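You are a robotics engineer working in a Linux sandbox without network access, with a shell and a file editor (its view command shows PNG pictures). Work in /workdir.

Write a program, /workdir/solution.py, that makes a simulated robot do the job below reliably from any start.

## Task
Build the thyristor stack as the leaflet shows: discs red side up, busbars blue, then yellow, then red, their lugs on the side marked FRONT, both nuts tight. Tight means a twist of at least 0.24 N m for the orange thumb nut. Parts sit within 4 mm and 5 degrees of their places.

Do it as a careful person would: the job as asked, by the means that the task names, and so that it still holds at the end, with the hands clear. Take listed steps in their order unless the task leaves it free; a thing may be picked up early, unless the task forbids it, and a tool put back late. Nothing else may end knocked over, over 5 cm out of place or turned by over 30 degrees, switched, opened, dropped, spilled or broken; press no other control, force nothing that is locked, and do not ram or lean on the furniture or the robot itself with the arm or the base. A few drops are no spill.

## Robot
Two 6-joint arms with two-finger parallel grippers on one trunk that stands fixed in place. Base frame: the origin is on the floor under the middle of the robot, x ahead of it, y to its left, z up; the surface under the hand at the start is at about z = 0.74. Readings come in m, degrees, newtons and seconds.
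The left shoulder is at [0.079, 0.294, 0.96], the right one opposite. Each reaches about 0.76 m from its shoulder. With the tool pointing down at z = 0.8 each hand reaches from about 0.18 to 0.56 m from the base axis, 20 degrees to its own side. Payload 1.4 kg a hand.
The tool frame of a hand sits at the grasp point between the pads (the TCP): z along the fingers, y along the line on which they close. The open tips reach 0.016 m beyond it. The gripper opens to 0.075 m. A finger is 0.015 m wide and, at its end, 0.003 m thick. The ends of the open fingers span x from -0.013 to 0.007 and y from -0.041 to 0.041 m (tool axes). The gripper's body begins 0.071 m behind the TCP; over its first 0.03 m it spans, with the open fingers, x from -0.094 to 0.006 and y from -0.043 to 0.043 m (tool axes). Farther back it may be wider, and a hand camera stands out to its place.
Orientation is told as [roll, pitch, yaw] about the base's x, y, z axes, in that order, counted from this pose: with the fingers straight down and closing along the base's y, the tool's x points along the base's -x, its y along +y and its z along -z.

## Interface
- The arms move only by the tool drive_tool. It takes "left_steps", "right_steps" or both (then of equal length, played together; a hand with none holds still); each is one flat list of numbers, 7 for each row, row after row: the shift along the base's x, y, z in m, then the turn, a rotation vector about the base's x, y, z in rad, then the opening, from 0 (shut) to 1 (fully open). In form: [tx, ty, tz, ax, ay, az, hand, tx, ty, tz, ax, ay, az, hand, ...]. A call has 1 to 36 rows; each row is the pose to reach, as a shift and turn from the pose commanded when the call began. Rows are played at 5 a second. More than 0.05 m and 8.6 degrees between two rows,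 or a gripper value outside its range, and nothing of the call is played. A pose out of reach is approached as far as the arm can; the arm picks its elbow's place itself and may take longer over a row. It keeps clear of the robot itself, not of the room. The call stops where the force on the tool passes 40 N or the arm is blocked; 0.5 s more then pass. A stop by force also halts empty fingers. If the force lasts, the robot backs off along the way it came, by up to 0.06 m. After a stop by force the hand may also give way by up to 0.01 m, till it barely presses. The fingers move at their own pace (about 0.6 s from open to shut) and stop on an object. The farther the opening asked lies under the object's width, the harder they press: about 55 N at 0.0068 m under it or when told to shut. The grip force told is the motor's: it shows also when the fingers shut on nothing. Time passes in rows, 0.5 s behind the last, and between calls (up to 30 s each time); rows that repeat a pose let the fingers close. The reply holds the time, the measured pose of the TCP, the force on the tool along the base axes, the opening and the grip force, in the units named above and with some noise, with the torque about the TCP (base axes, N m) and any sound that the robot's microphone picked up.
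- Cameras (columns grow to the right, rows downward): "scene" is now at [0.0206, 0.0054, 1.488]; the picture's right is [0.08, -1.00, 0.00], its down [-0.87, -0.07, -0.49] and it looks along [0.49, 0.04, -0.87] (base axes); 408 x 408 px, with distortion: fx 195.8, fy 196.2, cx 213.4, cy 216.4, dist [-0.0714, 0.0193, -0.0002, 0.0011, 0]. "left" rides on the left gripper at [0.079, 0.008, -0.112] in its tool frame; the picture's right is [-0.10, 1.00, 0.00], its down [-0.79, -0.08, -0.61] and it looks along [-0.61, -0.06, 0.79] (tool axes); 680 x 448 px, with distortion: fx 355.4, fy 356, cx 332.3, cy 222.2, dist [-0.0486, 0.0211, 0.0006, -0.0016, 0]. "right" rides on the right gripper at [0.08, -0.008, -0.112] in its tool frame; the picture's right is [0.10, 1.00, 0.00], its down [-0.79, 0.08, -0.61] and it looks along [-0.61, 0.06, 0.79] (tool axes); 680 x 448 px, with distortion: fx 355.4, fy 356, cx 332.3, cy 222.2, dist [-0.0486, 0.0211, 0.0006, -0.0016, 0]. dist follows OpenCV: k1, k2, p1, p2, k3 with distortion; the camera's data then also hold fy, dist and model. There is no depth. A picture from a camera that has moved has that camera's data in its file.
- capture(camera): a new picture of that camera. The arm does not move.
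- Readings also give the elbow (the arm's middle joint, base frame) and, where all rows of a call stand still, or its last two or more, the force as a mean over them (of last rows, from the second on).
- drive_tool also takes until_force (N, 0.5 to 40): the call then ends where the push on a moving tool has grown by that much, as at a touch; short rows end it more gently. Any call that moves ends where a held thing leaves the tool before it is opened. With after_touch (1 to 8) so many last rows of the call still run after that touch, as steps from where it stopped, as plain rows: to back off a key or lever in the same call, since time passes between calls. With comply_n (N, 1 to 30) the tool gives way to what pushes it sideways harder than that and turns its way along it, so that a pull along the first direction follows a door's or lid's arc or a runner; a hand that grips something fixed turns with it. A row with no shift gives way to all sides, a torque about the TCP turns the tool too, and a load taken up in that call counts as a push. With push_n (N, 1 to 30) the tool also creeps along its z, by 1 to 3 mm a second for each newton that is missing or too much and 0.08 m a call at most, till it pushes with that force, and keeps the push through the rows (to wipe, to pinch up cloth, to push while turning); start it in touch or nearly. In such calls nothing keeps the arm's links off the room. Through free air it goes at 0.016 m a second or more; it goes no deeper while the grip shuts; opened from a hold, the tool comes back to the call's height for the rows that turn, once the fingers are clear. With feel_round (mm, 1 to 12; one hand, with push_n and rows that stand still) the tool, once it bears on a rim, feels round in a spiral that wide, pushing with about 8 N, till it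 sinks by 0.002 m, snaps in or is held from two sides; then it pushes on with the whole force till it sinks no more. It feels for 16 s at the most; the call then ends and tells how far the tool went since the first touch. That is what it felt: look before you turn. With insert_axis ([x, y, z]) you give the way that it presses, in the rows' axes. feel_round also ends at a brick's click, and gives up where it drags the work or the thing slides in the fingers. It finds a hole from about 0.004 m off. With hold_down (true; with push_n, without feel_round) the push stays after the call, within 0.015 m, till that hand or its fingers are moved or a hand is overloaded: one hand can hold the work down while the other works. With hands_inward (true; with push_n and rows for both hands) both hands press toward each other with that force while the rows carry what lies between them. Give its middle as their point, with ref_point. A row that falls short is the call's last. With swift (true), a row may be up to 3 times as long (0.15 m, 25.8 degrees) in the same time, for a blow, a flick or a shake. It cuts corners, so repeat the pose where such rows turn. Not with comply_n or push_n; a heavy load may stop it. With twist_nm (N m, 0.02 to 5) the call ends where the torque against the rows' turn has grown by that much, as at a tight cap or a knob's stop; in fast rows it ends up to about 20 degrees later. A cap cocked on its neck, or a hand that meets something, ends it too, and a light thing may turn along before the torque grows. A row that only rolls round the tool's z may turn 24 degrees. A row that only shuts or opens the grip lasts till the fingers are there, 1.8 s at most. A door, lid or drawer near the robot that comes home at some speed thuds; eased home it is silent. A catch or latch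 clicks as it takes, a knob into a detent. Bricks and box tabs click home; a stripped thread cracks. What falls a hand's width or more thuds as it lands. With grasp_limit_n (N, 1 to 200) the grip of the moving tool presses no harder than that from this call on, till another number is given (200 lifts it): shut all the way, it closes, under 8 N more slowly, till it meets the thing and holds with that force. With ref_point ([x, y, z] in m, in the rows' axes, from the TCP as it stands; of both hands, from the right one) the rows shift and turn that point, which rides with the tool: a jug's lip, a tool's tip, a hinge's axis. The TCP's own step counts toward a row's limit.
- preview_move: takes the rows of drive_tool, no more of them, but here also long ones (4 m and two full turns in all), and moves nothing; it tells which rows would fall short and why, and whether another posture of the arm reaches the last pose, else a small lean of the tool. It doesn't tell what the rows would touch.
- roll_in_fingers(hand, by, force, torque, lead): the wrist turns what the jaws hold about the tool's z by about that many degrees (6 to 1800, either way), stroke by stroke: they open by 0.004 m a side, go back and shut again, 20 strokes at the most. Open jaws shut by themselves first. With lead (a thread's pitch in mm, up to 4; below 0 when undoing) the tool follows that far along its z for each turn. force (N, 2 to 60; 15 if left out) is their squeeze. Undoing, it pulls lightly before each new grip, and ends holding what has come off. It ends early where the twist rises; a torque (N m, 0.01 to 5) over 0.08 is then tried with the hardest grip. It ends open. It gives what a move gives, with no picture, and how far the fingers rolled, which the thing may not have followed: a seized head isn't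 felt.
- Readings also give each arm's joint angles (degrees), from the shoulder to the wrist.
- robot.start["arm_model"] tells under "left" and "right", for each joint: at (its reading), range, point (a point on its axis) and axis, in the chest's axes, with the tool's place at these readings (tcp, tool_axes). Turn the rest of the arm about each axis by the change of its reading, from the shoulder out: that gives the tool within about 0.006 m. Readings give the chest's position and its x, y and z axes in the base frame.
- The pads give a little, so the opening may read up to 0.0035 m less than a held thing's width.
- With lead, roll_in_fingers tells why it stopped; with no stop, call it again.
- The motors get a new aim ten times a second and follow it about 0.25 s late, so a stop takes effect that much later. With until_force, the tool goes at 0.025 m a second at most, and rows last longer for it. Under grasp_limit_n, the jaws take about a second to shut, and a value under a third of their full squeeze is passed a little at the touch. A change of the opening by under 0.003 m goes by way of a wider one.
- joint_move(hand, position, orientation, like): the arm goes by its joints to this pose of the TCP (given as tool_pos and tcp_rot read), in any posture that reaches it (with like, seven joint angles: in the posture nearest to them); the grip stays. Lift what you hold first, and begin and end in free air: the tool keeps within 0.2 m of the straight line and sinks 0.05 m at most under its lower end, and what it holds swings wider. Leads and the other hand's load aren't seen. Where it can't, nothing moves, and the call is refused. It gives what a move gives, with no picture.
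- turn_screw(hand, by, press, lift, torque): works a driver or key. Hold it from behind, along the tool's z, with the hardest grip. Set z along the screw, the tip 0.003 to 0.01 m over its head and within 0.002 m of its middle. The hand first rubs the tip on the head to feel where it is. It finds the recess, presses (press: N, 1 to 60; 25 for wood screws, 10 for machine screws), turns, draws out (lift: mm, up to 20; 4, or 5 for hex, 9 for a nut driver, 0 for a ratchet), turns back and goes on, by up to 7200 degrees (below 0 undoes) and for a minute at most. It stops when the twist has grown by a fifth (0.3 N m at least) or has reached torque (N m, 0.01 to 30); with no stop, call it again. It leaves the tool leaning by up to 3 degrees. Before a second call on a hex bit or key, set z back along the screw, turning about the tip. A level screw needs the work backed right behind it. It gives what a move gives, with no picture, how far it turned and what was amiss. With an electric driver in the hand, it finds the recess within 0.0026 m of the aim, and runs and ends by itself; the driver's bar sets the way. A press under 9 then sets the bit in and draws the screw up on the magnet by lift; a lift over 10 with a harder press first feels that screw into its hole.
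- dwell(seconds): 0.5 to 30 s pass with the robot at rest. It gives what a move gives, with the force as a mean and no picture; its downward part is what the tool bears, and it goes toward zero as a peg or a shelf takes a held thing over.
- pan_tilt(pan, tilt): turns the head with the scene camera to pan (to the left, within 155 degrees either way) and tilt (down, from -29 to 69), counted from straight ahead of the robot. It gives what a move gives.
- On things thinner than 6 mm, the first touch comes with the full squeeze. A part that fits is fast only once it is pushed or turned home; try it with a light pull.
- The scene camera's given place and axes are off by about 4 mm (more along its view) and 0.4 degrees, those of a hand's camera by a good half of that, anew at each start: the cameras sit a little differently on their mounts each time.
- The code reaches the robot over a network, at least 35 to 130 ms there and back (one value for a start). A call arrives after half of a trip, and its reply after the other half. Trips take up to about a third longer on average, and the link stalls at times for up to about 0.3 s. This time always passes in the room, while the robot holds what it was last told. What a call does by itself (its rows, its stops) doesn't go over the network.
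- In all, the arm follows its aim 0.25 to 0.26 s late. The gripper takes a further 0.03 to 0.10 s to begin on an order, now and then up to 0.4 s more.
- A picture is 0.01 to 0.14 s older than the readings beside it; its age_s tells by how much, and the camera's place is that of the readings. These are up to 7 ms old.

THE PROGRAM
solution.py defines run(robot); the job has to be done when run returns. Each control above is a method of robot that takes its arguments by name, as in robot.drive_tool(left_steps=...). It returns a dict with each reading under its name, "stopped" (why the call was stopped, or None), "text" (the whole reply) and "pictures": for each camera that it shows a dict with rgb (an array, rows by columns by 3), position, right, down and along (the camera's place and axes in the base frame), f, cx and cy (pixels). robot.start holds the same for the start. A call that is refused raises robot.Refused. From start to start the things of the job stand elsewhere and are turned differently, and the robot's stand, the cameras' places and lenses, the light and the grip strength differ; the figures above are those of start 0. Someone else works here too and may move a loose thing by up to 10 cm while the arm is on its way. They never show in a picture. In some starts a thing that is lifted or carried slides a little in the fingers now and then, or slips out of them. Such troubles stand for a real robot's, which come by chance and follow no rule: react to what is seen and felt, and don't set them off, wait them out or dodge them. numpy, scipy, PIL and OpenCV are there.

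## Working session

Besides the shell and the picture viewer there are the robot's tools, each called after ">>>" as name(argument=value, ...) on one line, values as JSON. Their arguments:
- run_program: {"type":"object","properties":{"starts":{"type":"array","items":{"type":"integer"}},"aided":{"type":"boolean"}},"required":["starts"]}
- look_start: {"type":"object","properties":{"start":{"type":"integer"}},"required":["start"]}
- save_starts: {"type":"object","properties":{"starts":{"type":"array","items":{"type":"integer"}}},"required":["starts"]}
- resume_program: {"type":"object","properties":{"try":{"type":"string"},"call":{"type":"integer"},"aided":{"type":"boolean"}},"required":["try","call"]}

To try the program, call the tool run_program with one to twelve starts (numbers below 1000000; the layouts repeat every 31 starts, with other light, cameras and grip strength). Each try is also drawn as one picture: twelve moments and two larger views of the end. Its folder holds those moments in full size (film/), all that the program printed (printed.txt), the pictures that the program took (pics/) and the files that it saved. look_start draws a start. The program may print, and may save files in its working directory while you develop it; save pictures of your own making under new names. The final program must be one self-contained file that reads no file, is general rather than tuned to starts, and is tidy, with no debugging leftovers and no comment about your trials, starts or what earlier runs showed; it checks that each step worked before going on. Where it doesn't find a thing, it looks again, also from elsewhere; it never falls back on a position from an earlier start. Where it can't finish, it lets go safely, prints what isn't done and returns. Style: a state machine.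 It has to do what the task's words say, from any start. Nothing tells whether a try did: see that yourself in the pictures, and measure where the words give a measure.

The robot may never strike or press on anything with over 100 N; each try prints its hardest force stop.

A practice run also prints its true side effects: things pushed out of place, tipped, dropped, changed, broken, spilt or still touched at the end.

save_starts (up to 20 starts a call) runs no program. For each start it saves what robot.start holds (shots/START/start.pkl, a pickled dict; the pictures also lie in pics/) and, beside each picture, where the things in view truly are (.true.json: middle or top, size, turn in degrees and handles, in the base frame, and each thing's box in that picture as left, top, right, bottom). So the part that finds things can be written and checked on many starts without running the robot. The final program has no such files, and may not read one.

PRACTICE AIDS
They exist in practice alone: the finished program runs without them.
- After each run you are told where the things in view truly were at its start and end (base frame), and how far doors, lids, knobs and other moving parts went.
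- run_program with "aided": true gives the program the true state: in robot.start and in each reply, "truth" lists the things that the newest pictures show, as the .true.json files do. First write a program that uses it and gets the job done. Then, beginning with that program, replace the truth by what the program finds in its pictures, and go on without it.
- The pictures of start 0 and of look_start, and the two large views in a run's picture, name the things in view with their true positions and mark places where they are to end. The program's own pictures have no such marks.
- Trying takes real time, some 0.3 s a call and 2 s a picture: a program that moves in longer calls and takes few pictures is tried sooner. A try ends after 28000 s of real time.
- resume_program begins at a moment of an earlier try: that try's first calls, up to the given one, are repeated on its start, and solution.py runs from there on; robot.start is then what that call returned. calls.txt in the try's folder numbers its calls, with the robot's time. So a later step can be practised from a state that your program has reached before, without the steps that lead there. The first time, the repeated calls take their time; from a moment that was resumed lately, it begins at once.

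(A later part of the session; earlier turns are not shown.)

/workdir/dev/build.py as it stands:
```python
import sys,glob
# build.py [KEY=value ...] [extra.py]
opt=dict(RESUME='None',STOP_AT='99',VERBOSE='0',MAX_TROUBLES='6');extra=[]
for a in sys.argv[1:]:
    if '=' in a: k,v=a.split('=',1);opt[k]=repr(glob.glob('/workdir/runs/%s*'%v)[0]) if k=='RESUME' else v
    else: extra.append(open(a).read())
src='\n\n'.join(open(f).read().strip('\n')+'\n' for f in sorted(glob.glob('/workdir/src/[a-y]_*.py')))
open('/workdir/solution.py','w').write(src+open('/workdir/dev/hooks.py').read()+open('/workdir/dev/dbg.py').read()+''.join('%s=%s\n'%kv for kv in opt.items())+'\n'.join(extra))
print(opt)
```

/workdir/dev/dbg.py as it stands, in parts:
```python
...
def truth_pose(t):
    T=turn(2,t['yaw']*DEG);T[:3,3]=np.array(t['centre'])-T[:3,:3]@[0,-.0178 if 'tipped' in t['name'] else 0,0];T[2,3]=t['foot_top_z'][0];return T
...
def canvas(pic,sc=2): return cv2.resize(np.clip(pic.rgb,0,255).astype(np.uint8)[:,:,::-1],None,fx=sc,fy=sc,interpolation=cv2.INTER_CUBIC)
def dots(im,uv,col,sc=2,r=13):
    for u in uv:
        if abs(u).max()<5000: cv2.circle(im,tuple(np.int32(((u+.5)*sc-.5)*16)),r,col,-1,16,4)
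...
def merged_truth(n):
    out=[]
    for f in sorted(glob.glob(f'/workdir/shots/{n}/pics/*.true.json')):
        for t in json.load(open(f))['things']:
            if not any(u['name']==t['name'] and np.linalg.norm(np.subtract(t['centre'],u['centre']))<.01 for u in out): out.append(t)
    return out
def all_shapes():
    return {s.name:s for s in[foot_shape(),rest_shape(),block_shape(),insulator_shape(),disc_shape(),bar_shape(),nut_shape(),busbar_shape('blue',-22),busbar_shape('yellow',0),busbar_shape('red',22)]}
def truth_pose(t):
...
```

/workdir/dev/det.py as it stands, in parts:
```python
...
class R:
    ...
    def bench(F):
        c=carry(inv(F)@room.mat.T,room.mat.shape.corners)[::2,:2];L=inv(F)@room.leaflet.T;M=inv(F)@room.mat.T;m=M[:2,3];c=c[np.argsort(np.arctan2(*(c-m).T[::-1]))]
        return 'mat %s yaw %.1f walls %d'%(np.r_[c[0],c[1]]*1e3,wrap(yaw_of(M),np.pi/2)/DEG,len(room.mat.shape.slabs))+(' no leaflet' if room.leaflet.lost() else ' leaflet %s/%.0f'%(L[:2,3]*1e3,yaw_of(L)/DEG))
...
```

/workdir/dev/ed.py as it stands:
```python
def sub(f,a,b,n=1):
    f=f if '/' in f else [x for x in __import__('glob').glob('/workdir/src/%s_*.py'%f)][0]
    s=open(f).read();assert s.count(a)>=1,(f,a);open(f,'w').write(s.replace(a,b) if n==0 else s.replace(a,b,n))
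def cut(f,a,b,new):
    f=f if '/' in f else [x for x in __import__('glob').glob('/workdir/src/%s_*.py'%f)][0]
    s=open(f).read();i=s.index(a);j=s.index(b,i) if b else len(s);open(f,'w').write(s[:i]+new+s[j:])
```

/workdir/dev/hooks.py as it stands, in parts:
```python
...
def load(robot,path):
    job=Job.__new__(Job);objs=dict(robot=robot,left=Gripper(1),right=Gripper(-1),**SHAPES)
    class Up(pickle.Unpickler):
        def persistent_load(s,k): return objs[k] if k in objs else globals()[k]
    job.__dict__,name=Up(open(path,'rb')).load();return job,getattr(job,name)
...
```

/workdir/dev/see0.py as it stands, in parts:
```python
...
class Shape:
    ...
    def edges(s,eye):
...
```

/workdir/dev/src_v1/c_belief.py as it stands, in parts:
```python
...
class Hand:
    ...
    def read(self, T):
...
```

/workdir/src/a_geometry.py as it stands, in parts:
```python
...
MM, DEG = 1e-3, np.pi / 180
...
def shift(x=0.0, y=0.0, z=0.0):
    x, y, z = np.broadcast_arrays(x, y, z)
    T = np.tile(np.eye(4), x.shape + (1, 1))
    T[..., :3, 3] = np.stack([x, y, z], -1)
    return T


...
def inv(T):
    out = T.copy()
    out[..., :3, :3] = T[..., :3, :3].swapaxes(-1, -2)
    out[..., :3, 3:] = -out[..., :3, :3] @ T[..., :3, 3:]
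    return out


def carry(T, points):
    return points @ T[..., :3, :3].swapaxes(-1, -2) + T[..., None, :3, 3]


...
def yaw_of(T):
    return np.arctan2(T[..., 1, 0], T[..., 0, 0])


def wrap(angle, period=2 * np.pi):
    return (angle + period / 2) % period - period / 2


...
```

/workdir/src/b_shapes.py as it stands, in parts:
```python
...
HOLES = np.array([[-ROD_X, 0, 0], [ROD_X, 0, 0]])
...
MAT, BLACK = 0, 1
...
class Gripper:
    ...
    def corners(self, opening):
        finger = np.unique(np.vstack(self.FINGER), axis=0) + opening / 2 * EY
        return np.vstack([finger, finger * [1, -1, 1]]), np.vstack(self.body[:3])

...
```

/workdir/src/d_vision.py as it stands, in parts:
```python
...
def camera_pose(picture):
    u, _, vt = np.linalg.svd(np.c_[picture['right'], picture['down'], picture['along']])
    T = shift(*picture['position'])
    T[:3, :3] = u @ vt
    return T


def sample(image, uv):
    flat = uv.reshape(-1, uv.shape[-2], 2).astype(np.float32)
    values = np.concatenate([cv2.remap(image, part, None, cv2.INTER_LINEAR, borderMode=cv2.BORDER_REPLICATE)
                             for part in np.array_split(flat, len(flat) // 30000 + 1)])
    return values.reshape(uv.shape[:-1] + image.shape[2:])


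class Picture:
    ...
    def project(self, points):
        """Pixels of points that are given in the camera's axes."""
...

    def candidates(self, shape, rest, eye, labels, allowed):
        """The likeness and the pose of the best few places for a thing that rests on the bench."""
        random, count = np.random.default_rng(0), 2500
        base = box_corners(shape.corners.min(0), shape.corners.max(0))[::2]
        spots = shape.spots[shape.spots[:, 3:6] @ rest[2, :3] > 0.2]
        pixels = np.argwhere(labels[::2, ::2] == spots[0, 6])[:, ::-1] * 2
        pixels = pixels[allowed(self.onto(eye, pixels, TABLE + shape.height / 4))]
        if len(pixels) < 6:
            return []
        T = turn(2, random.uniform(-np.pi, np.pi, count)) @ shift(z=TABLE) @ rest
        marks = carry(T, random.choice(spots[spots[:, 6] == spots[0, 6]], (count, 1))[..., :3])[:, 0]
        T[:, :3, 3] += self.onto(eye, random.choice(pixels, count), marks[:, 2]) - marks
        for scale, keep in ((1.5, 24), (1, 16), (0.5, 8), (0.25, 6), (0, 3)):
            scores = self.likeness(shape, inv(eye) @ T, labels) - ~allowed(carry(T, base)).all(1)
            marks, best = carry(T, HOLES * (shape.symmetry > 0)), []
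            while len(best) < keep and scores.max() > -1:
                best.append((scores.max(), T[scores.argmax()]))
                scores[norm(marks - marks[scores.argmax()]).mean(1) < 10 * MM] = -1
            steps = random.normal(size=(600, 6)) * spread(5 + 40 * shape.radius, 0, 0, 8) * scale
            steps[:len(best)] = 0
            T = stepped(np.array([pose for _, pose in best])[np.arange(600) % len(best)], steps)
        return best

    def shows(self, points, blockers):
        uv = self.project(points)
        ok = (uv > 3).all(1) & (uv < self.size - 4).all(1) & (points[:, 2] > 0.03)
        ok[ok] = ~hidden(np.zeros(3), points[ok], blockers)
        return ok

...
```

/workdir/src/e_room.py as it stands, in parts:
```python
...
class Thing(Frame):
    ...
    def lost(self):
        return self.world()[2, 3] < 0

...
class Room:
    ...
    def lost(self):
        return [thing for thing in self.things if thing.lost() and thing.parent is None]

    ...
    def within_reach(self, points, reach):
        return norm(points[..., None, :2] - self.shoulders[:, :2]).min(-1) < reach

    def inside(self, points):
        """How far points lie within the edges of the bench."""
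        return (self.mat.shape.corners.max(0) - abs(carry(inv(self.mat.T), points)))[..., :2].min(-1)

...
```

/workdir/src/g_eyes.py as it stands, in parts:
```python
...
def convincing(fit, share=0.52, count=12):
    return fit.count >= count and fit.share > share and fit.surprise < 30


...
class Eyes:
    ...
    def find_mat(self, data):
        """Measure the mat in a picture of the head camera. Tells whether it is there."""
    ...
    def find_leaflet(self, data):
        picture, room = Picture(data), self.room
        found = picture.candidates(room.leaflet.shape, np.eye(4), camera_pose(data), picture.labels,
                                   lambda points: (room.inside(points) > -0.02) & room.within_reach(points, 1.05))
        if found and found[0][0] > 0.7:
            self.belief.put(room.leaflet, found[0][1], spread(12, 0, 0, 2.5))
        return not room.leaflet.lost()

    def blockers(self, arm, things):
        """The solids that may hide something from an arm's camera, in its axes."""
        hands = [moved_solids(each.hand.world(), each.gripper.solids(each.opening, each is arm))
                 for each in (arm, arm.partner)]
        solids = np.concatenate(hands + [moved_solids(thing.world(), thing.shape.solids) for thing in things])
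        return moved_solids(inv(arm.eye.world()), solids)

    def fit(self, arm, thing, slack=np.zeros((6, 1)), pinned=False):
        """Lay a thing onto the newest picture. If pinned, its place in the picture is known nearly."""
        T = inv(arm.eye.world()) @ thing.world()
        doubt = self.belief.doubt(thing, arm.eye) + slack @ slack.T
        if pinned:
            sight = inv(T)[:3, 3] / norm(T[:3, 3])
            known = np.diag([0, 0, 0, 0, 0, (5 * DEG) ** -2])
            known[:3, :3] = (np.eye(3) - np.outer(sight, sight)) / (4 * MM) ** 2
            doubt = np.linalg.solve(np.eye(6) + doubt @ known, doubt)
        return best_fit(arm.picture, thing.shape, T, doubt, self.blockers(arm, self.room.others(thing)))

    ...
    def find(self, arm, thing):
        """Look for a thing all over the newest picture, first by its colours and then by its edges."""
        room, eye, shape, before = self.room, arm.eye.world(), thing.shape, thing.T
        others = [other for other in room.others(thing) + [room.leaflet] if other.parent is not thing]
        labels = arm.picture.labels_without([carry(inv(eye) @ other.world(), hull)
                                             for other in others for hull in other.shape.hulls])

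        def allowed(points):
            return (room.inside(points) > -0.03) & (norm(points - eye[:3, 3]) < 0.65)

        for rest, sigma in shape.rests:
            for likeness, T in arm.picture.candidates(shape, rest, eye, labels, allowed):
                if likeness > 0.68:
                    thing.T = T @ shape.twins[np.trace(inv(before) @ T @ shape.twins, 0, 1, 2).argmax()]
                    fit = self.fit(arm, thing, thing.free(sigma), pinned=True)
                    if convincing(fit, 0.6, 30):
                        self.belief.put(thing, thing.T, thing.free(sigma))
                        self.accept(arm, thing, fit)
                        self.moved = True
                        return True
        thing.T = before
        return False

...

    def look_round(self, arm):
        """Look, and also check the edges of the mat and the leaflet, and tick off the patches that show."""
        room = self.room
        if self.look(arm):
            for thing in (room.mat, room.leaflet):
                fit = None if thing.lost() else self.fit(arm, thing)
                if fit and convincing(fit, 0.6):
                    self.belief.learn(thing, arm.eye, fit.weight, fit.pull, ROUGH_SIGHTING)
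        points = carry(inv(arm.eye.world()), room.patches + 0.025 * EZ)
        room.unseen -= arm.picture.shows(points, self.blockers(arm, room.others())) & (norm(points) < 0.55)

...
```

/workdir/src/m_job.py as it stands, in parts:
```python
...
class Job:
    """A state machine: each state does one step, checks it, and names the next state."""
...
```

```bash
cd /workdir; cat dev/lib.py; python3 - <<'E'
exec(open('dev/ed.py').read())
sub('g',"/ (4 * MM) ** 2","/ (2 * MM + 0.12 * min(thing.shape.radius, 0.07)) ** 2")
sub('g',"""        for rest, sigma in shape.rests:
            for likeness, T in arm.picture.candidates(shape, rest, eye, labels, allowed):
                if likeness > 0.68:
""","""        hands = self.blockers(arm, [])
        for rest, sigma in shape.rests:
            for likeness, T in arm.picture.candidates(shape, rest, eye, labels, allowed):
                if likeness > 0.68 and arm.picture.shows(carry(inv(eye) @ T, shape.spots[:, :3]), hands).mean() > 0.85:
""")
E
python3 dev/build.py; timeout 560 python3 dev/det.py 2>&1 | tail -64
```

```text
import glob,pickle,json,time,sys
exec('\n'.join(open(f).read() for f in sorted(glob.glob('/workdir/src/[a-y]_*.py'))))
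exec(open('/workdir/dev/dbg.py').read())
{'RESUME': 'None', 'STOP_AT': '99', 'VERBOSE': '0', 'MAX_TROUBLES': '6'}
0 mat [-265. -250.  281. -250.] yaw 0.0 walls 2 leaflet [  5. 300.]/9 0.2s
    abs [2. 1.] lost ['insul', 'clamp'] off ['yello 5mm/0'] 1.4s 0.9s mat [-270. -251.  277. -252.] yaw -0.1 walls 2 leaflet [  7. 300.]/8
1 mat [-283. -249.  275. -253.] yaw -0.5 walls 2 no leaflet 0.2s
    abs [ 4. -6.] lost ['cooli', 'clamp'] off ['yello 5mm/0'] 1.2s 0.6s mat [-296. -249.  263. -252.] yaw -0.3 walls 2 no leaflet
2 mat [-269. -247.  282. -247.] yaw 0.0 walls 2 leaflet [127. 414.]/95 0.2s
    abs [0. 0.] lost ['foot', 'cooli', 'cooli', 'cooli', 'insul', 'clamp', 'red b', 'busba'] off ['insul 5mm/0', 'thumb 9mm/0', 'thumb 8mm/0', 'blue  9mm/1', 'yello 9mm/1'] 0.5s 1.8s 
3 mat [-289. -253.  270. -248.] yaw 0.5 walls 2 leaflet [  1. 330.]/3 0.3s
    abs [-5. -6.] lost [] off [] 1.3s 0.7s mat [-283. -250.  276. -252.] yaw -0.2 walls 2 leaflet [ 18. 324.]/1
4 mat [-267. -262.  285. -262.] yaw 0.0 walls 2 leaflet [-32. 293.]/6 0.2s
    abs [0. 0.] lost ['foot', 'insul', 'clamp', 'thumb', 'busba'] off ['disc 7mm/0', 'disc 6mm/0', 'cooli 6mm/0', 'cooli 6mm/1', 'cooli 6mm/0', 'insul 6mm/0', 'thumb 6mm/0', 'blue  14mm/0', 'yello 11mm/1', 'red b 11mm/0'] 1.5s 0.4s 
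5 mat [-276. -252.  282. -252.] yaw 0.0 walls 2 leaflet [  2. 303.]/-6 0.3s
    abs [0. 0.] lost ['foot', 'disc', 'cooli', 'cooli', 'clamp', 'thumb', 'thumb', 'busba'] off ['disc 22mm/0', 'cooli 22mm/2', 'insul 20mm/0', 'insul 20mm/0', 'blue  18mm/1', 'yello 16mm/1', 'red b 17mm/1'] 1.4s 0.5s 
6 mat [-255. -257.  280. -257.] yaw 0.0 walls 2 leaflet [-16. 294.]/5 true [-23. 304.]/6 0.2s
    abs [0. 0.] lost ['foot'] off ['cooli 5mm/1', 'cooli 6mm/1', 'cooli 5mm/1', 'insul 6mm/0', 'clamp 7mm/0', 'thumb 6mm/0', 'thumb 7mm/0', 'yello 6mm/1'] 1.5s 0.6s 
7 mat [-270. -257.  273. -253.] yaw 0.5 walls 2 no leaflet true [ -8. 286.]/-9 0.2s
    abs [ 8. -3.] lost ['thumb', 'busba'] off ['blue  8mm/0'] 1.3s 0.9s mat [-268. -251.  276. -252.] yaw -0.1 walls 2 no leaflet
8 mat [-250. -261.  297. -237.] yaw 2.5 walls 2 leaflet [-14. 330.]/7 0.2s
    abs [ 6. -3.] lost ['cooli', 'insul', 'clamp'] off [] 1.1s 0.6s mat [-271. -251.  277. -250.] yaw 0.1 walls 2 leaflet [-10. 337.]/7
9 mat [-273. -258.  283. -248.] yaw 1.0 walls 2 leaflet [ 18. 318.]/0 true [ 18. 298.]/-8 0.2s
    abs [6. 3.] lost ['busba'] off ['yello 6mm/0', 'red b 6mm/0'] 1.5s 1.2s mat [-279. -252.  277. -251.] yaw 0.1 walls 2 leaflet [  1. 304.]/-7
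10 mat [-270. -246.  270. -256.] yaw -1.0 walls 2 leaflet [  1. 264.]/-2 0.2s
    abs [0. 0.] lost ['foot', 'cooli', 'clamp'] off ['disc 15mm/0', 'disc 14mm/0', 'cooli 14mm/1', 'cooli 14mm/1', 'insul 16mm/0', 'insul 15mm/0', 'thumb 14mm/0', 'thumb 14mm/0', 'blue  16mm/0', 'yello 16mm/1', 'red b 19mm/0', 'busba 15mm/0'] 1.2s 0.8s 
11 mat [-276. -259.  274. -259.] yaw 0.0 walls 2 leaflet [ 90. 513.]/106 0.2s
    abs [ 5. 11.] lost ['cooli', 'cooli', 'insul', 'insul', 'red b', 'busba'] off ['disc 5mm/0', 'blue  9mm/0', 'yello 12mm/0'] 0.6s 1.7s mat [-270. -255.  280. -254.] yaw 0.0 walls 2 leaflet [ 69. 503.]/98
12 mat [-258. -257.  283. -257.] yaw 0.0 walls 2 leaflet [ -8. 279.]/-17 0.2s
    abs [0. 0.] lost ['foot', 'cooli', 'cooli', 'cooli', 'insul', 'insul', 'clamp', 'thumb', 'thumb', 'blue ', 'busba'] off ['disc 21mm/0', 'disc 26mm/0', 'yello 12mm/0', 'red b 12mm/1'] 0.5s 1.2s 
13 mat [-279. -257.  277. -257.] yaw 0.0 walls 2 leaflet [-44. 296.]/3 0.3s
    abs [0. 0.] lost ['foot', 'cooli', 'clamp'] off ['disc 7mm/0', 'disc 6mm/0', 'cooli 7mm/0', 'cooli 9mm/0', 'insul 8mm/0', 'insul 9mm/0', 'thumb 10mm/0', 'thumb 8mm/0', 'blue  10mm/0', 'yello 11mm/0', 'red b 12mm/0', 'busba 9mm/0'] 1.4s 0.8s 
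14 mat [-265. -246.  283. -250.] yaw -0.5 walls 2 leaflet [ 73. 518.]/108 0.2s
    abs [11.  1.] lost ['clamp', 'busba'] off ['blue  5mm/0', 'red b 11mm/1'] 1.2s 0.8s mat [-273. -250.  275. -251.] yaw -0.1 walls 2 leaflet [ 63. 526.]/108
15 mat [-277. -260.  272. -260.] yaw 0.0 walls 2 leaflet [ 45. 477.]/108 0.2s
    abs [ 2. -7.] lost ['cooli', 'insul'] off ['red b 7mm/0'] 1.3s 0.8s mat [-274. -250.  275. -252.] yaw -0.2 walls 2 leaflet [ 56. 483.]/107
16 mat [-286. -243.  275. -248.] yaw -0.5 walls 2 leaflet [154. 387.]/88 true [ 36. 265.]/-5 0.2s
    abs [7. 6.] lost ['cooli', 'insul', 'clamp'] off ['busba 6mm/0'] 1.4s 1.2s mat [-286. -249.  275. -251.] yaw -0.2 walls 2 leaflet [125. 372.]/92
17 mat [-282. -250.  275. -255.] yaw -0.5 walls 2 leaflet [137. 315.]/91 true [ 30. 248.]/2 0.3s
    abs [1. 0.] lost ['insul', 'clamp'] off [] 1.3s 0.7s mat [-281. -250.  275. -252.] yaw -0.2 walls 2 leaflet [140. 314.]/90
18 mat [-269. -254.  277. -249.] yaw 0.5 walls 2 leaflet [-10. 297.]/-8 0.2s
    abs [20. -1.] lost [] off ['blue  7mm/0', 'red b 9mm/1'] 1.6s 0.8s mat [-270. -251.  276. -251.] yaw 0.0 walls 2 leaflet [-35. 308.]/-9
19 mat [-269. -251.  275. -251.] yaw 0.0 walls 2 leaflet [-33. 279.]/1 true [-27. 280.]/-0 0.2s
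    abs [0. 0.] lost ['foot', 'disc', 'thumb', 'blue ', 'busba'] off ['disc 10mm/0', 'cooli 9mm/1', 'cooli 8mm/0', 'cooli 9mm/1', 'insul 7mm/0', 'insul 9mm/0', 'clamp 7mm/1', 'thumb 8mm/0', 'yello 11mm/1', 'red b 10mm/1'] 1.3s 0.9s 
20 mat [-271. -256.  278. -251.] yaw 0.5 walls 2 leaflet [-29. 306.]/-6 true [-25. 302.]/-6 0.4s
    abs [0. 0.] lost ['foot', 'clamp'] off ['disc 15mm/0', 'disc 13mm/0', 'cooli 16mm/1', 'cooli 16mm/0', 'cooli 16mm/0', 'insul 14mm/0', 'insul 12mm/0', 'thumb 14mm/0', 'thumb 16mm/0', 'blue  12mm/0', 'yello 13mm/0', 'red b 13mm/0', 'busba 12mm/0'] 1.4s 0.7s 
21 mat [-274. -251.  279. -251.] yaw 0.0 walls 2 leaflet [-40. 274.]/-1 0.4s
    abs [0. 0.] lost ['foot', 'clamp'] off ['disc 16mm/0', 'disc 17mm/0', 'cooli 19mm/1', 'cooli 19mm/1', 'cooli 19mm/1', 'insul 17mm/0', 'insul 15mm/0', 'thumb 12mm/0', 'thumb 13mm/0', 'blue  18mm/1', 'yello 16mm/1', 'red b 9mm/1', 'busba 13mm/1'] 1.5s 0.6s 
22 mat [-277. -248.  274. -253.] yaw -0.5 walls 2 leaflet [ -2. 286.]/15 0.2s
    abs [18. -2.] lost ['cooli', 'insul', 'clamp', 'busba'] off ['blue  6mm/1', 'red b 7mm/0'] 1.5s 1.1s mat [-273. -252.  277. -253.] yaw -0.1 walls 2 leaflet [  2. 288.]/15
23 mat [-271. -243.  277. -253.] yaw -1.0 walls 2 leaflet [ 13. 283.]/0 0.2s
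    abs [0. 0.] lost ['foot', 'insul', 'clamp', 'thumb', 'thumb', 'busba'] off ['cooli 7mm/0', 'blue  14mm/0', 'yello 7mm/1', 'red b 7mm/1'] 1.5s 0.4s 
24 mat [-271. -261.  274. -261.] yaw 0.0 walls 2 leaflet [-37. 309.]/7 0.2s
    abs [0. 0.] lost ['foot', 'cooli', 'insul', 'insul', 'clamp', 'thumb', 'thumb', 'busba'] off ['disc 20mm/0', 'disc 16mm/0', 'cooli 14mm/1', 'cooli 17mm/1', 'blue  24mm/1', 'yello 54mm/5', 'red b 26mm/1'] 1.4s 0.7s 
25 mat [-274. -265.  278. -255.] yaw 1.0 walls 2 leaflet [ -6. 314.]/3 0.2s
    abs [ 1. -7.] lost ['cooli', 'cooli', 'insul', 'clamp', 'red b', 'busba'] off ['blue  6mm/0'] 1.1s 0.7s mat [-274. -252.  278. -252.] yaw 0.0 walls 2 leaflet [  1. 320.]/2
26 mat [-278. -257.  273. -257.] yaw 0.0 walls 2 leaflet [-37. 320.]/6 0.2s
    abs [0. 0.] lost ['foot', 'cooli'] off ['disc 9mm/0', 'disc 9mm/0', 'insul 7mm/0', 'insul 7mm/0', 'clamp 6mm/1', 'thumb 5mm/0', 'thumb 9mm/0', 'blue  12mm/2', 'yello 13mm/2', 'red b 13mm/1', 'busba 10mm/2'] 1.6s 1.2s 
27 mat [-285. -247.  266. -251.] yaw -0.5 walls 2 leaflet [-38. 309.]/-10 true [-31. 297.]/-11 0.2s
    abs [0. 0.] lost ['foot', 'cooli', 'clamp', 'blue ', 'busba'] off ['disc 10mm/0', 'disc 10mm/0', 'cooli 10mm/1', 'cooli 10mm/0', 'insul 11mm/0', 'insul 10mm/0', 'thumb 10mm/0', 'thumb 10mm/0', 'yello 13mm/0', 'red b 12mm/0'] 1.8s 0.7s 
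28 mat [-271. -251.  277. -246.] yaw 0.5 walls 2 leaflet [ 21. 299.]/6 true [ 32. 298.]/5 0.2s
    abs [7. 0.] lost ['thumb'] off ['blue  12mm/0'] 1.4s 1.0s mat [-273. -250.  275. -251.] yaw -0.1 walls 2 leaflet [ 24. 302.]/5
29 mat [-259. -261.  288. -247.] yaw 1.5 walls 2 leaflet [  1. 265.]/-1 true [  4. 262.]/-3 0.2s
    abs [-0. -7.] lost ['clamp'] off ['busba 8mm/1'] 1.2s 0.9s mat [-271. -251.  276. -251.] yaw 0.0 walls 2 leaflet [ 12. 265.]/-2
30 mat [-278. -246.  271. -255.] yaw -1.0 walls 2 leaflet [ -4. 296.]/-6 true [-13. 293.]/-6 0.2s
    abs [0. 0.] lost ['foot'] off ['disc 18mm/0', 'disc 18mm/0', 'cooli 18mm/0', 'cooli 18mm/1', 'cooli 18mm/0', 'insul 16mm/0', 'insul 18mm/0', 'clamp 18mm/1', 'thumb 16mm/0', 'thumb 17mm/0', 'blue  18mm/0', 'yello 18mm/0', 'red b 17mm/0', 'busba 16mm/0'] 1.3s 1.2s 
```

```bash
cd /workdir; python3 - <<'E'
exec(open('dev/ed.py').read())
sub('g',"""            for thing in (room.mat, room.leaflet):
                fit = None if thing.lost() else self.fit(arm, thing)
                if fit and convincing(fit, 0.6):
""","""            for thing in (room.mat, room.leaflet):
                fit = None if thing.lost() else self.fit(arm, thing)
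                if fit and convincing(fit, 0.6) and not (thing is room.mat and self.mat_goes_on(arm, fit)):
""")
sub('g',"""    def look_round(self, arm):""","""    def mat_goes_on(self, arm, fit):
        \"\"\"Whether the mat's colour shows beyond what was taken for its edges.\"\"\"
        points = carry(fit.T, np.vstack([fit.edges[:, :3] * scale for scale in (1.025, 1.09)]))
        return sample(np.float32(arm.picture.labels == MAT), arm.picture.project(points)[None]).mean() > 0.08

    def look_round(self, arm):""")
E
timeout 500 python3 dev/det.py 1 3 7 8 9 16 17 18 | cut -c1-260; ls runs/016_start0/pics | head; cat > /tmp/t.py <<'E'
exec(open('/workdir/dev/lib.py').read())
from PIL import Image
SHAPES=all_shapes()
class R:
    def __init__(s,n): s.start=pickle.load(open(f'/workdir/shots/{n}/start.pkl','rb'))
for n in (0,22):
    job=Job(R(n));tr=merged_truth(n);room=job.room
    F=truth_pose([t for t in tr if t['name']=='stack foot'][0])
    for f in sorted(glob.glob(f'/workdir/runs/016_start{n}/pics/*scene.png')):
        D=dict(job.robot.start['pictures']['scene'],rgb=np.array(Image.open(f))[...,:3])
        job.eyes.find_mat(D);job.eyes.find_leaflet(D);L=inv(F)@room.leaflet.T
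        print(n,f[-14:],L[:2,3]*1e3,yaw_of(L)/DEG,room.mat.shape.corners.max(0))
E
python3 /tmp/t.py
```

```text
1 mat [-283. -249.  275. -253.] yaw -0.5 walls 2 no leaflet 0.2s
    abs [12. -4.] lost ['cooli', 'clamp'] off ['blue  5mm/0', 'yello 5mm/0'] 1.2s 0.7s mat [-284. -249.  275. -253.] yaw -0.4 walls 2 no leaflet
3 mat [-289. -253.  270. -248.] yaw 0.5 walls 2 leaflet [  1. 330.]/3 0.2s
    abs [-5. -6.] lost [] off [] 1.3s 0.8s mat [-283. -250.  276. -252.] yaw -0.2 walls 2 leaflet [ 18. 324.]/1
7 mat [-270. -257.  273. -253.] yaw 0.5 walls 2 no leaflet true [ -8. 286.]/-9 0.2s
    abs [ 8. -3.] lost ['thumb', 'busba'] off ['blue  8mm/0'] 1.4s 1.1s mat [-268. -251.  276. -252.] yaw -0.1 walls 2 no leaflet
8 mat [-250. -261.  297. -237.] yaw 2.5 walls 2 leaflet [-14. 330.]/7 0.2s
    abs [ 6. -3.] lost ['cooli', 'insul', 'clamp'] off [] 1.1s 0.8s mat [-271. -251.  277. -250.] yaw 0.1 walls 2 leaflet [-10. 337.]/7
9 mat [-273. -258.  283. -248.] yaw 1.0 walls 2 leaflet [ 18. 318.]/0 true [ 18. 298.]/-8 0.3s
    abs [6. 3.] lost ['busba'] off ['yello 6mm/0', 'red b 6mm/0'] 1.4s 1.1s mat [-279. -252.  277. -251.] yaw 0.1 walls 2 leaflet [  1. 304.]/-7
16 mat [-286. -243.  275. -248.] yaw -0.5 walls 2 leaflet [154. 387.]/88 true [ 36. 265.]/-5 0.2s
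    abs [7. 6.] lost ['cooli', 'insul', 'clamp'] off ['busba 6mm/0'] 1.4s 1.3s mat [-286. -249.  275. -251.] yaw -0.2 walls 2 leaflet [125. 372.]/92
17 mat [-282. -250.  275. -255.] yaw -0.5 walls 2 leaflet [137. 315.]/91 true [ 30. 248.]/2 0.3s
    abs [1. 0.] lost ['insul', 'clamp'] off [] 1.3s 0.8s mat [-281. -250.  275. -252.] yaw -0.2 walls 2 leaflet [140. 314.]/90
18 mat [-269. -254.  277. -249.] yaw 0.5 walls 2 leaflet [-10. 297.]/-8 0.4s
    abs [20. -1.] lost [] off ['blue  7mm/0', 'red b 9mm/1'] 1.5s 0.8s mat [-270. -251.  276. -251.] yaw 0.0 walls 2 leaflet [-35. 308.]/-9
000_left.json
000_left.png
000_right.json
000_right.png
000_scene.json
000_scene.png
004_scene.json
004_scene.png
006_left.json
006_left.png
0 /000_scene.png [  5.03 299.96] 8.52242031663868 [ 0.27  0.5  -0.01]
0 /004_scene.png [ 10.06 293.68] 9.700270685943053 [ 0.27  0.5  -0.01]
22 /000_scene.png [ -1.91 286.49] 15.313708761531093 [ 0.28  0.5  -0.01]
22 /004_scene.png [ 87.31 406.33] 103.66879217928316 [ 0.27  0.5  -0.01]
```

```bash
cd /workdir; cat > /tmp/t.py <<'E'
exec(open('/workdir/dev/lib.py').read())
from PIL import Image
SHAPES=all_shapes()
class R:
    def __init__(s,n): s.start=pickle.load(open(f'/workdir/shots/{n}/start.pkl','rb'))
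pal=np.array([(80,160,80),(0,0,0),(190,190,190),(200,150,80),(255,0,0),(0,255,255),(0,0,255),(0,140,255),(60,110,200),(30,50,100),(0,130,130),(150,200,240)],np.uint8)
rows=[]
for n in (0,22):
    job=Job(R(n));tr=merged_truth(n);room=job.room
    f=f'/workdir/runs/016_start{n}/pics/004_scene.png'
    D=dict(job.robot.start['pictures']['scene'],rgb=np.array(Image.open(f))[...,:3])
    job.eyes.find_mat(D);job.eyes.find_leaflet(D);p=Picture(D);im=canvas(p,2);T=inv(camera_pose(D))@room.leaflet.T
    dots(im,p.project(carry(T,room.leaflet.shape.spots[:,:3])),(0,255,255),2)
    rows.append(np.hstack([im,cv2.resize(pal[p.labels],None,fx=2,fy=2,interpolation=0)]))
cv2.imwrite('m.png',np.vstack(rows))
E
rm -f m.png; python3 /tmp/t.py
```

```text
(no output)
```

View /workdir/m.png

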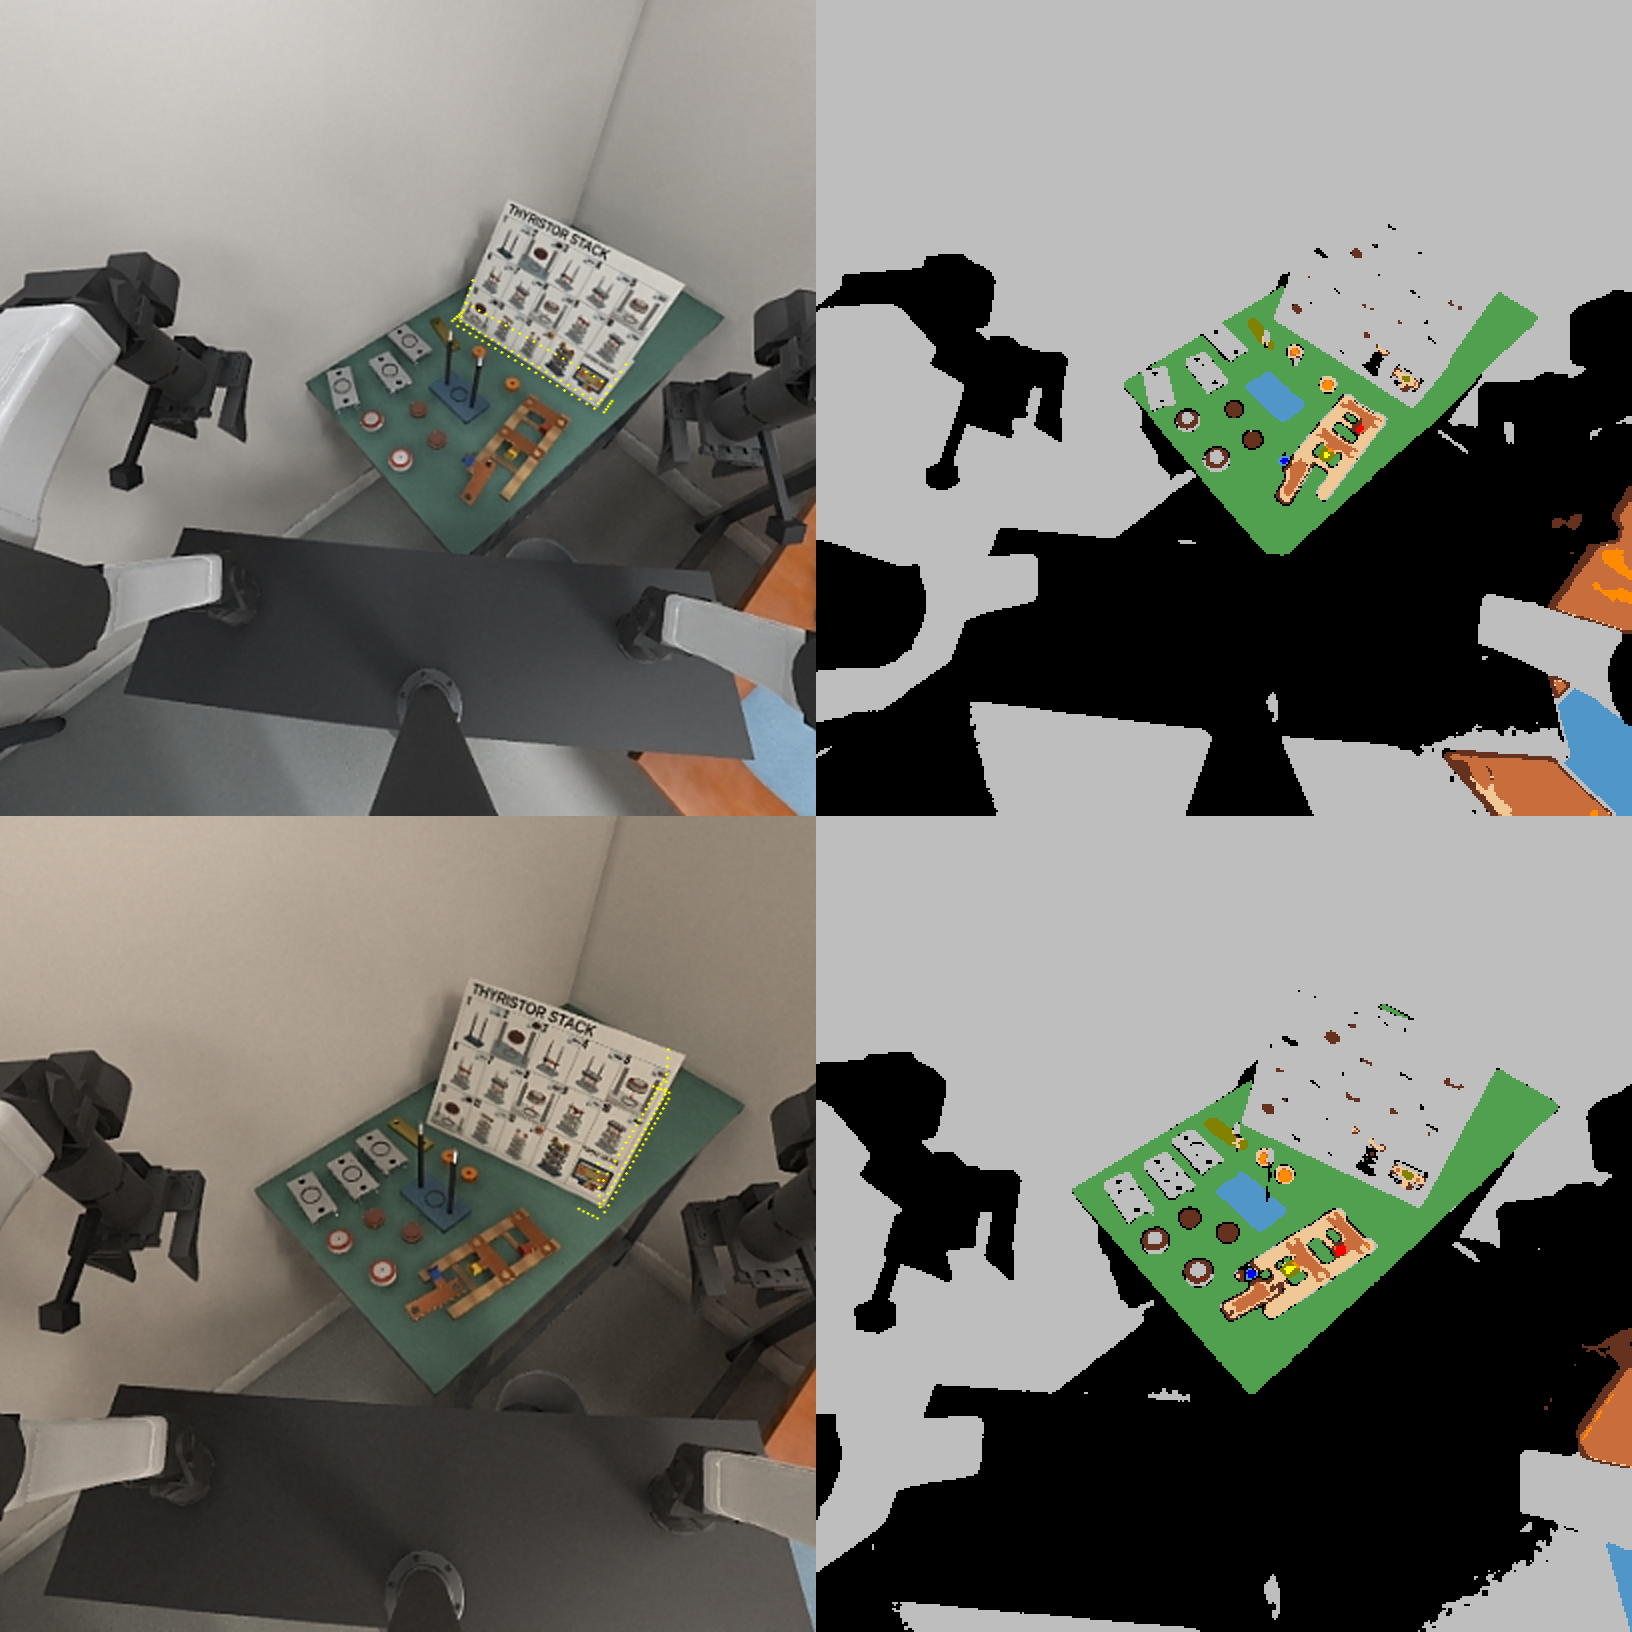

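```bash
cd /workdir; python3 - <<'E'
exec(open('dev/ed.py').read())
sub('d',"""    def candidates(self, shape, rest, eye, labels, allowed):
        \"\"\"The likeness and the pose of the best few places for a thing that rests on the bench.\"\"\"""","""    def candidates(self, shape, rest, eye, labels, allowed, averted=np.pi):
        \"\"\"The likeness and the pose of the best few places for a thing that rests on the bench.

        Its corners must lie at allowed points, and its front must not be averted from the eye by more than an angle.
        \"\"\"""")
sub('d',"""            marks, best = carry(T, HOLES""","""            scores -= abs(wrap(np.arctan2(*(eye - T)[:, 1::-1, 3].T) + np.pi / 2 - yaw_of(T))) > averted
            marks, best = carry(T, HOLES""")
sub('g',"""                                   lambda points: (room.inside(points) > -0.02) & room.within_reach(points, 1.05))""","""                                   lambda points: room.inside(points) > -0.02, 55 * DEG)""")
E
python3 - <<'E'
exec(open('/workdir/dev/lib.py').read())
from PIL import Image
SHAPES=all_shapes()
class R:
    def __init__(s,n): s.start=pickle.load(open(f'/workdir/shots/{n}/start.pkl','rb'))
job=Job(R(0));room=job.room
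for n in range(31):
    tr=merged_truth(n);D=R(n).start['pictures']['scene']
    F=truth_pose(([t for t in tr if t['name']=='stack foot']+[dict(name='',centre=[.544,-.021,.83],yaw=-135,tilt=0,foot_top_z=[.74,.9])])[0])
    Ds=[D]
    if n in(0,22): Ds.append(dict(D,rgb=np.array(Image.open(f'/workdir/runs/016_start{n}/pics/004_scene.png'))[...,:3]))
    for D in Ds:
        room.leaflet.T=shift(z=-9.);job.eyes.find_mat(D);ok=job.eyes.find_leaflet(D);L=inv(F)@room.leaflet.T
        print(n,ok and '%s %.0f off-facing %.0f'%((L[:2,3]*1e3).round(),yaw_of(L)/DEG,wrap(np.arctan2(*(camera_pose(D)-room.leaflet.T)[1::-1,3])+np.pi/2-yaw_of(room.leaflet.T))/DEG),*['true %s/%.0f'%((inv(F)@truth_pose(t))[:2,3]*1e3,yaw_of(inv(F)@truth_pose(t))/DEG) for t in tr if t['name']=='leaflet'])
E
```

```text
0 [  7. 297.] 9 off-facing 17
0 [  9. 291.] 7 off-facing 19
1 False
2 [ 19. 296.] 11 off-facing 16
3 [  2. 328.] 2 off-facing 23
4 [-33. 290.] 6 off-facing 23
5 [  0. 301.] -7 off-facing 34
6 [-16. 294.] 5 off-facing 12 true [-22.63 304.06]/6
7 False true [ -7.78 286.38]/-9
8 [  7. 315.] -0 off-facing 23
9 [ 18. 318.] 0 off-facing 22 true [ 17.68 297.69]/-8
10 [-22. 268.] -2 off-facing 29
11 False
12 [ -7. 284.] -15 off-facing 44
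13 [-44. 297.] 2 off-facing 28
14 [-41. 287.] 4 off-facing 24
15 [-46. 310.] 4 off-facing 26
16 False true [ 36.06 265.17]/-5
17 [ 32. 255.] 4 off-facing 22 true [ 30.41 248.19]/2
18 [ -3. 302.] -6 off-facing 28
19 [-25. 275.] -0 off-facing 24 true [-26.87 280.01]/-0
20 [-29. 303.] -6 off-facing 28 true [-24.75 301.93]/-6
21 [-37. 268.] -2 off-facing 33
22 [  2. 290.] 15 off-facing 16
22 [ -4. 285.] 15 off-facing 16
23 [  5. 288.] 1 off-facing 27
24 [-32. 309.] 7 off-facing 21
25 [ -6. 313.] 1 off-facing 22
26 [-28. 320.] 5 off-facing 24
27 [-39. 303.] -11 off-facing 35 true [-31.11 296.98]/-11
28 [ 21. 301.] 7 off-facing 16 true [ 31.82 297.69]/5
29 [  2. 264.] -1 off-facing 26 true [  4.24 261.63]/-3
30 [-13. 299.] -6 off-facing 28 true [-13.44 293.45]/-6
```

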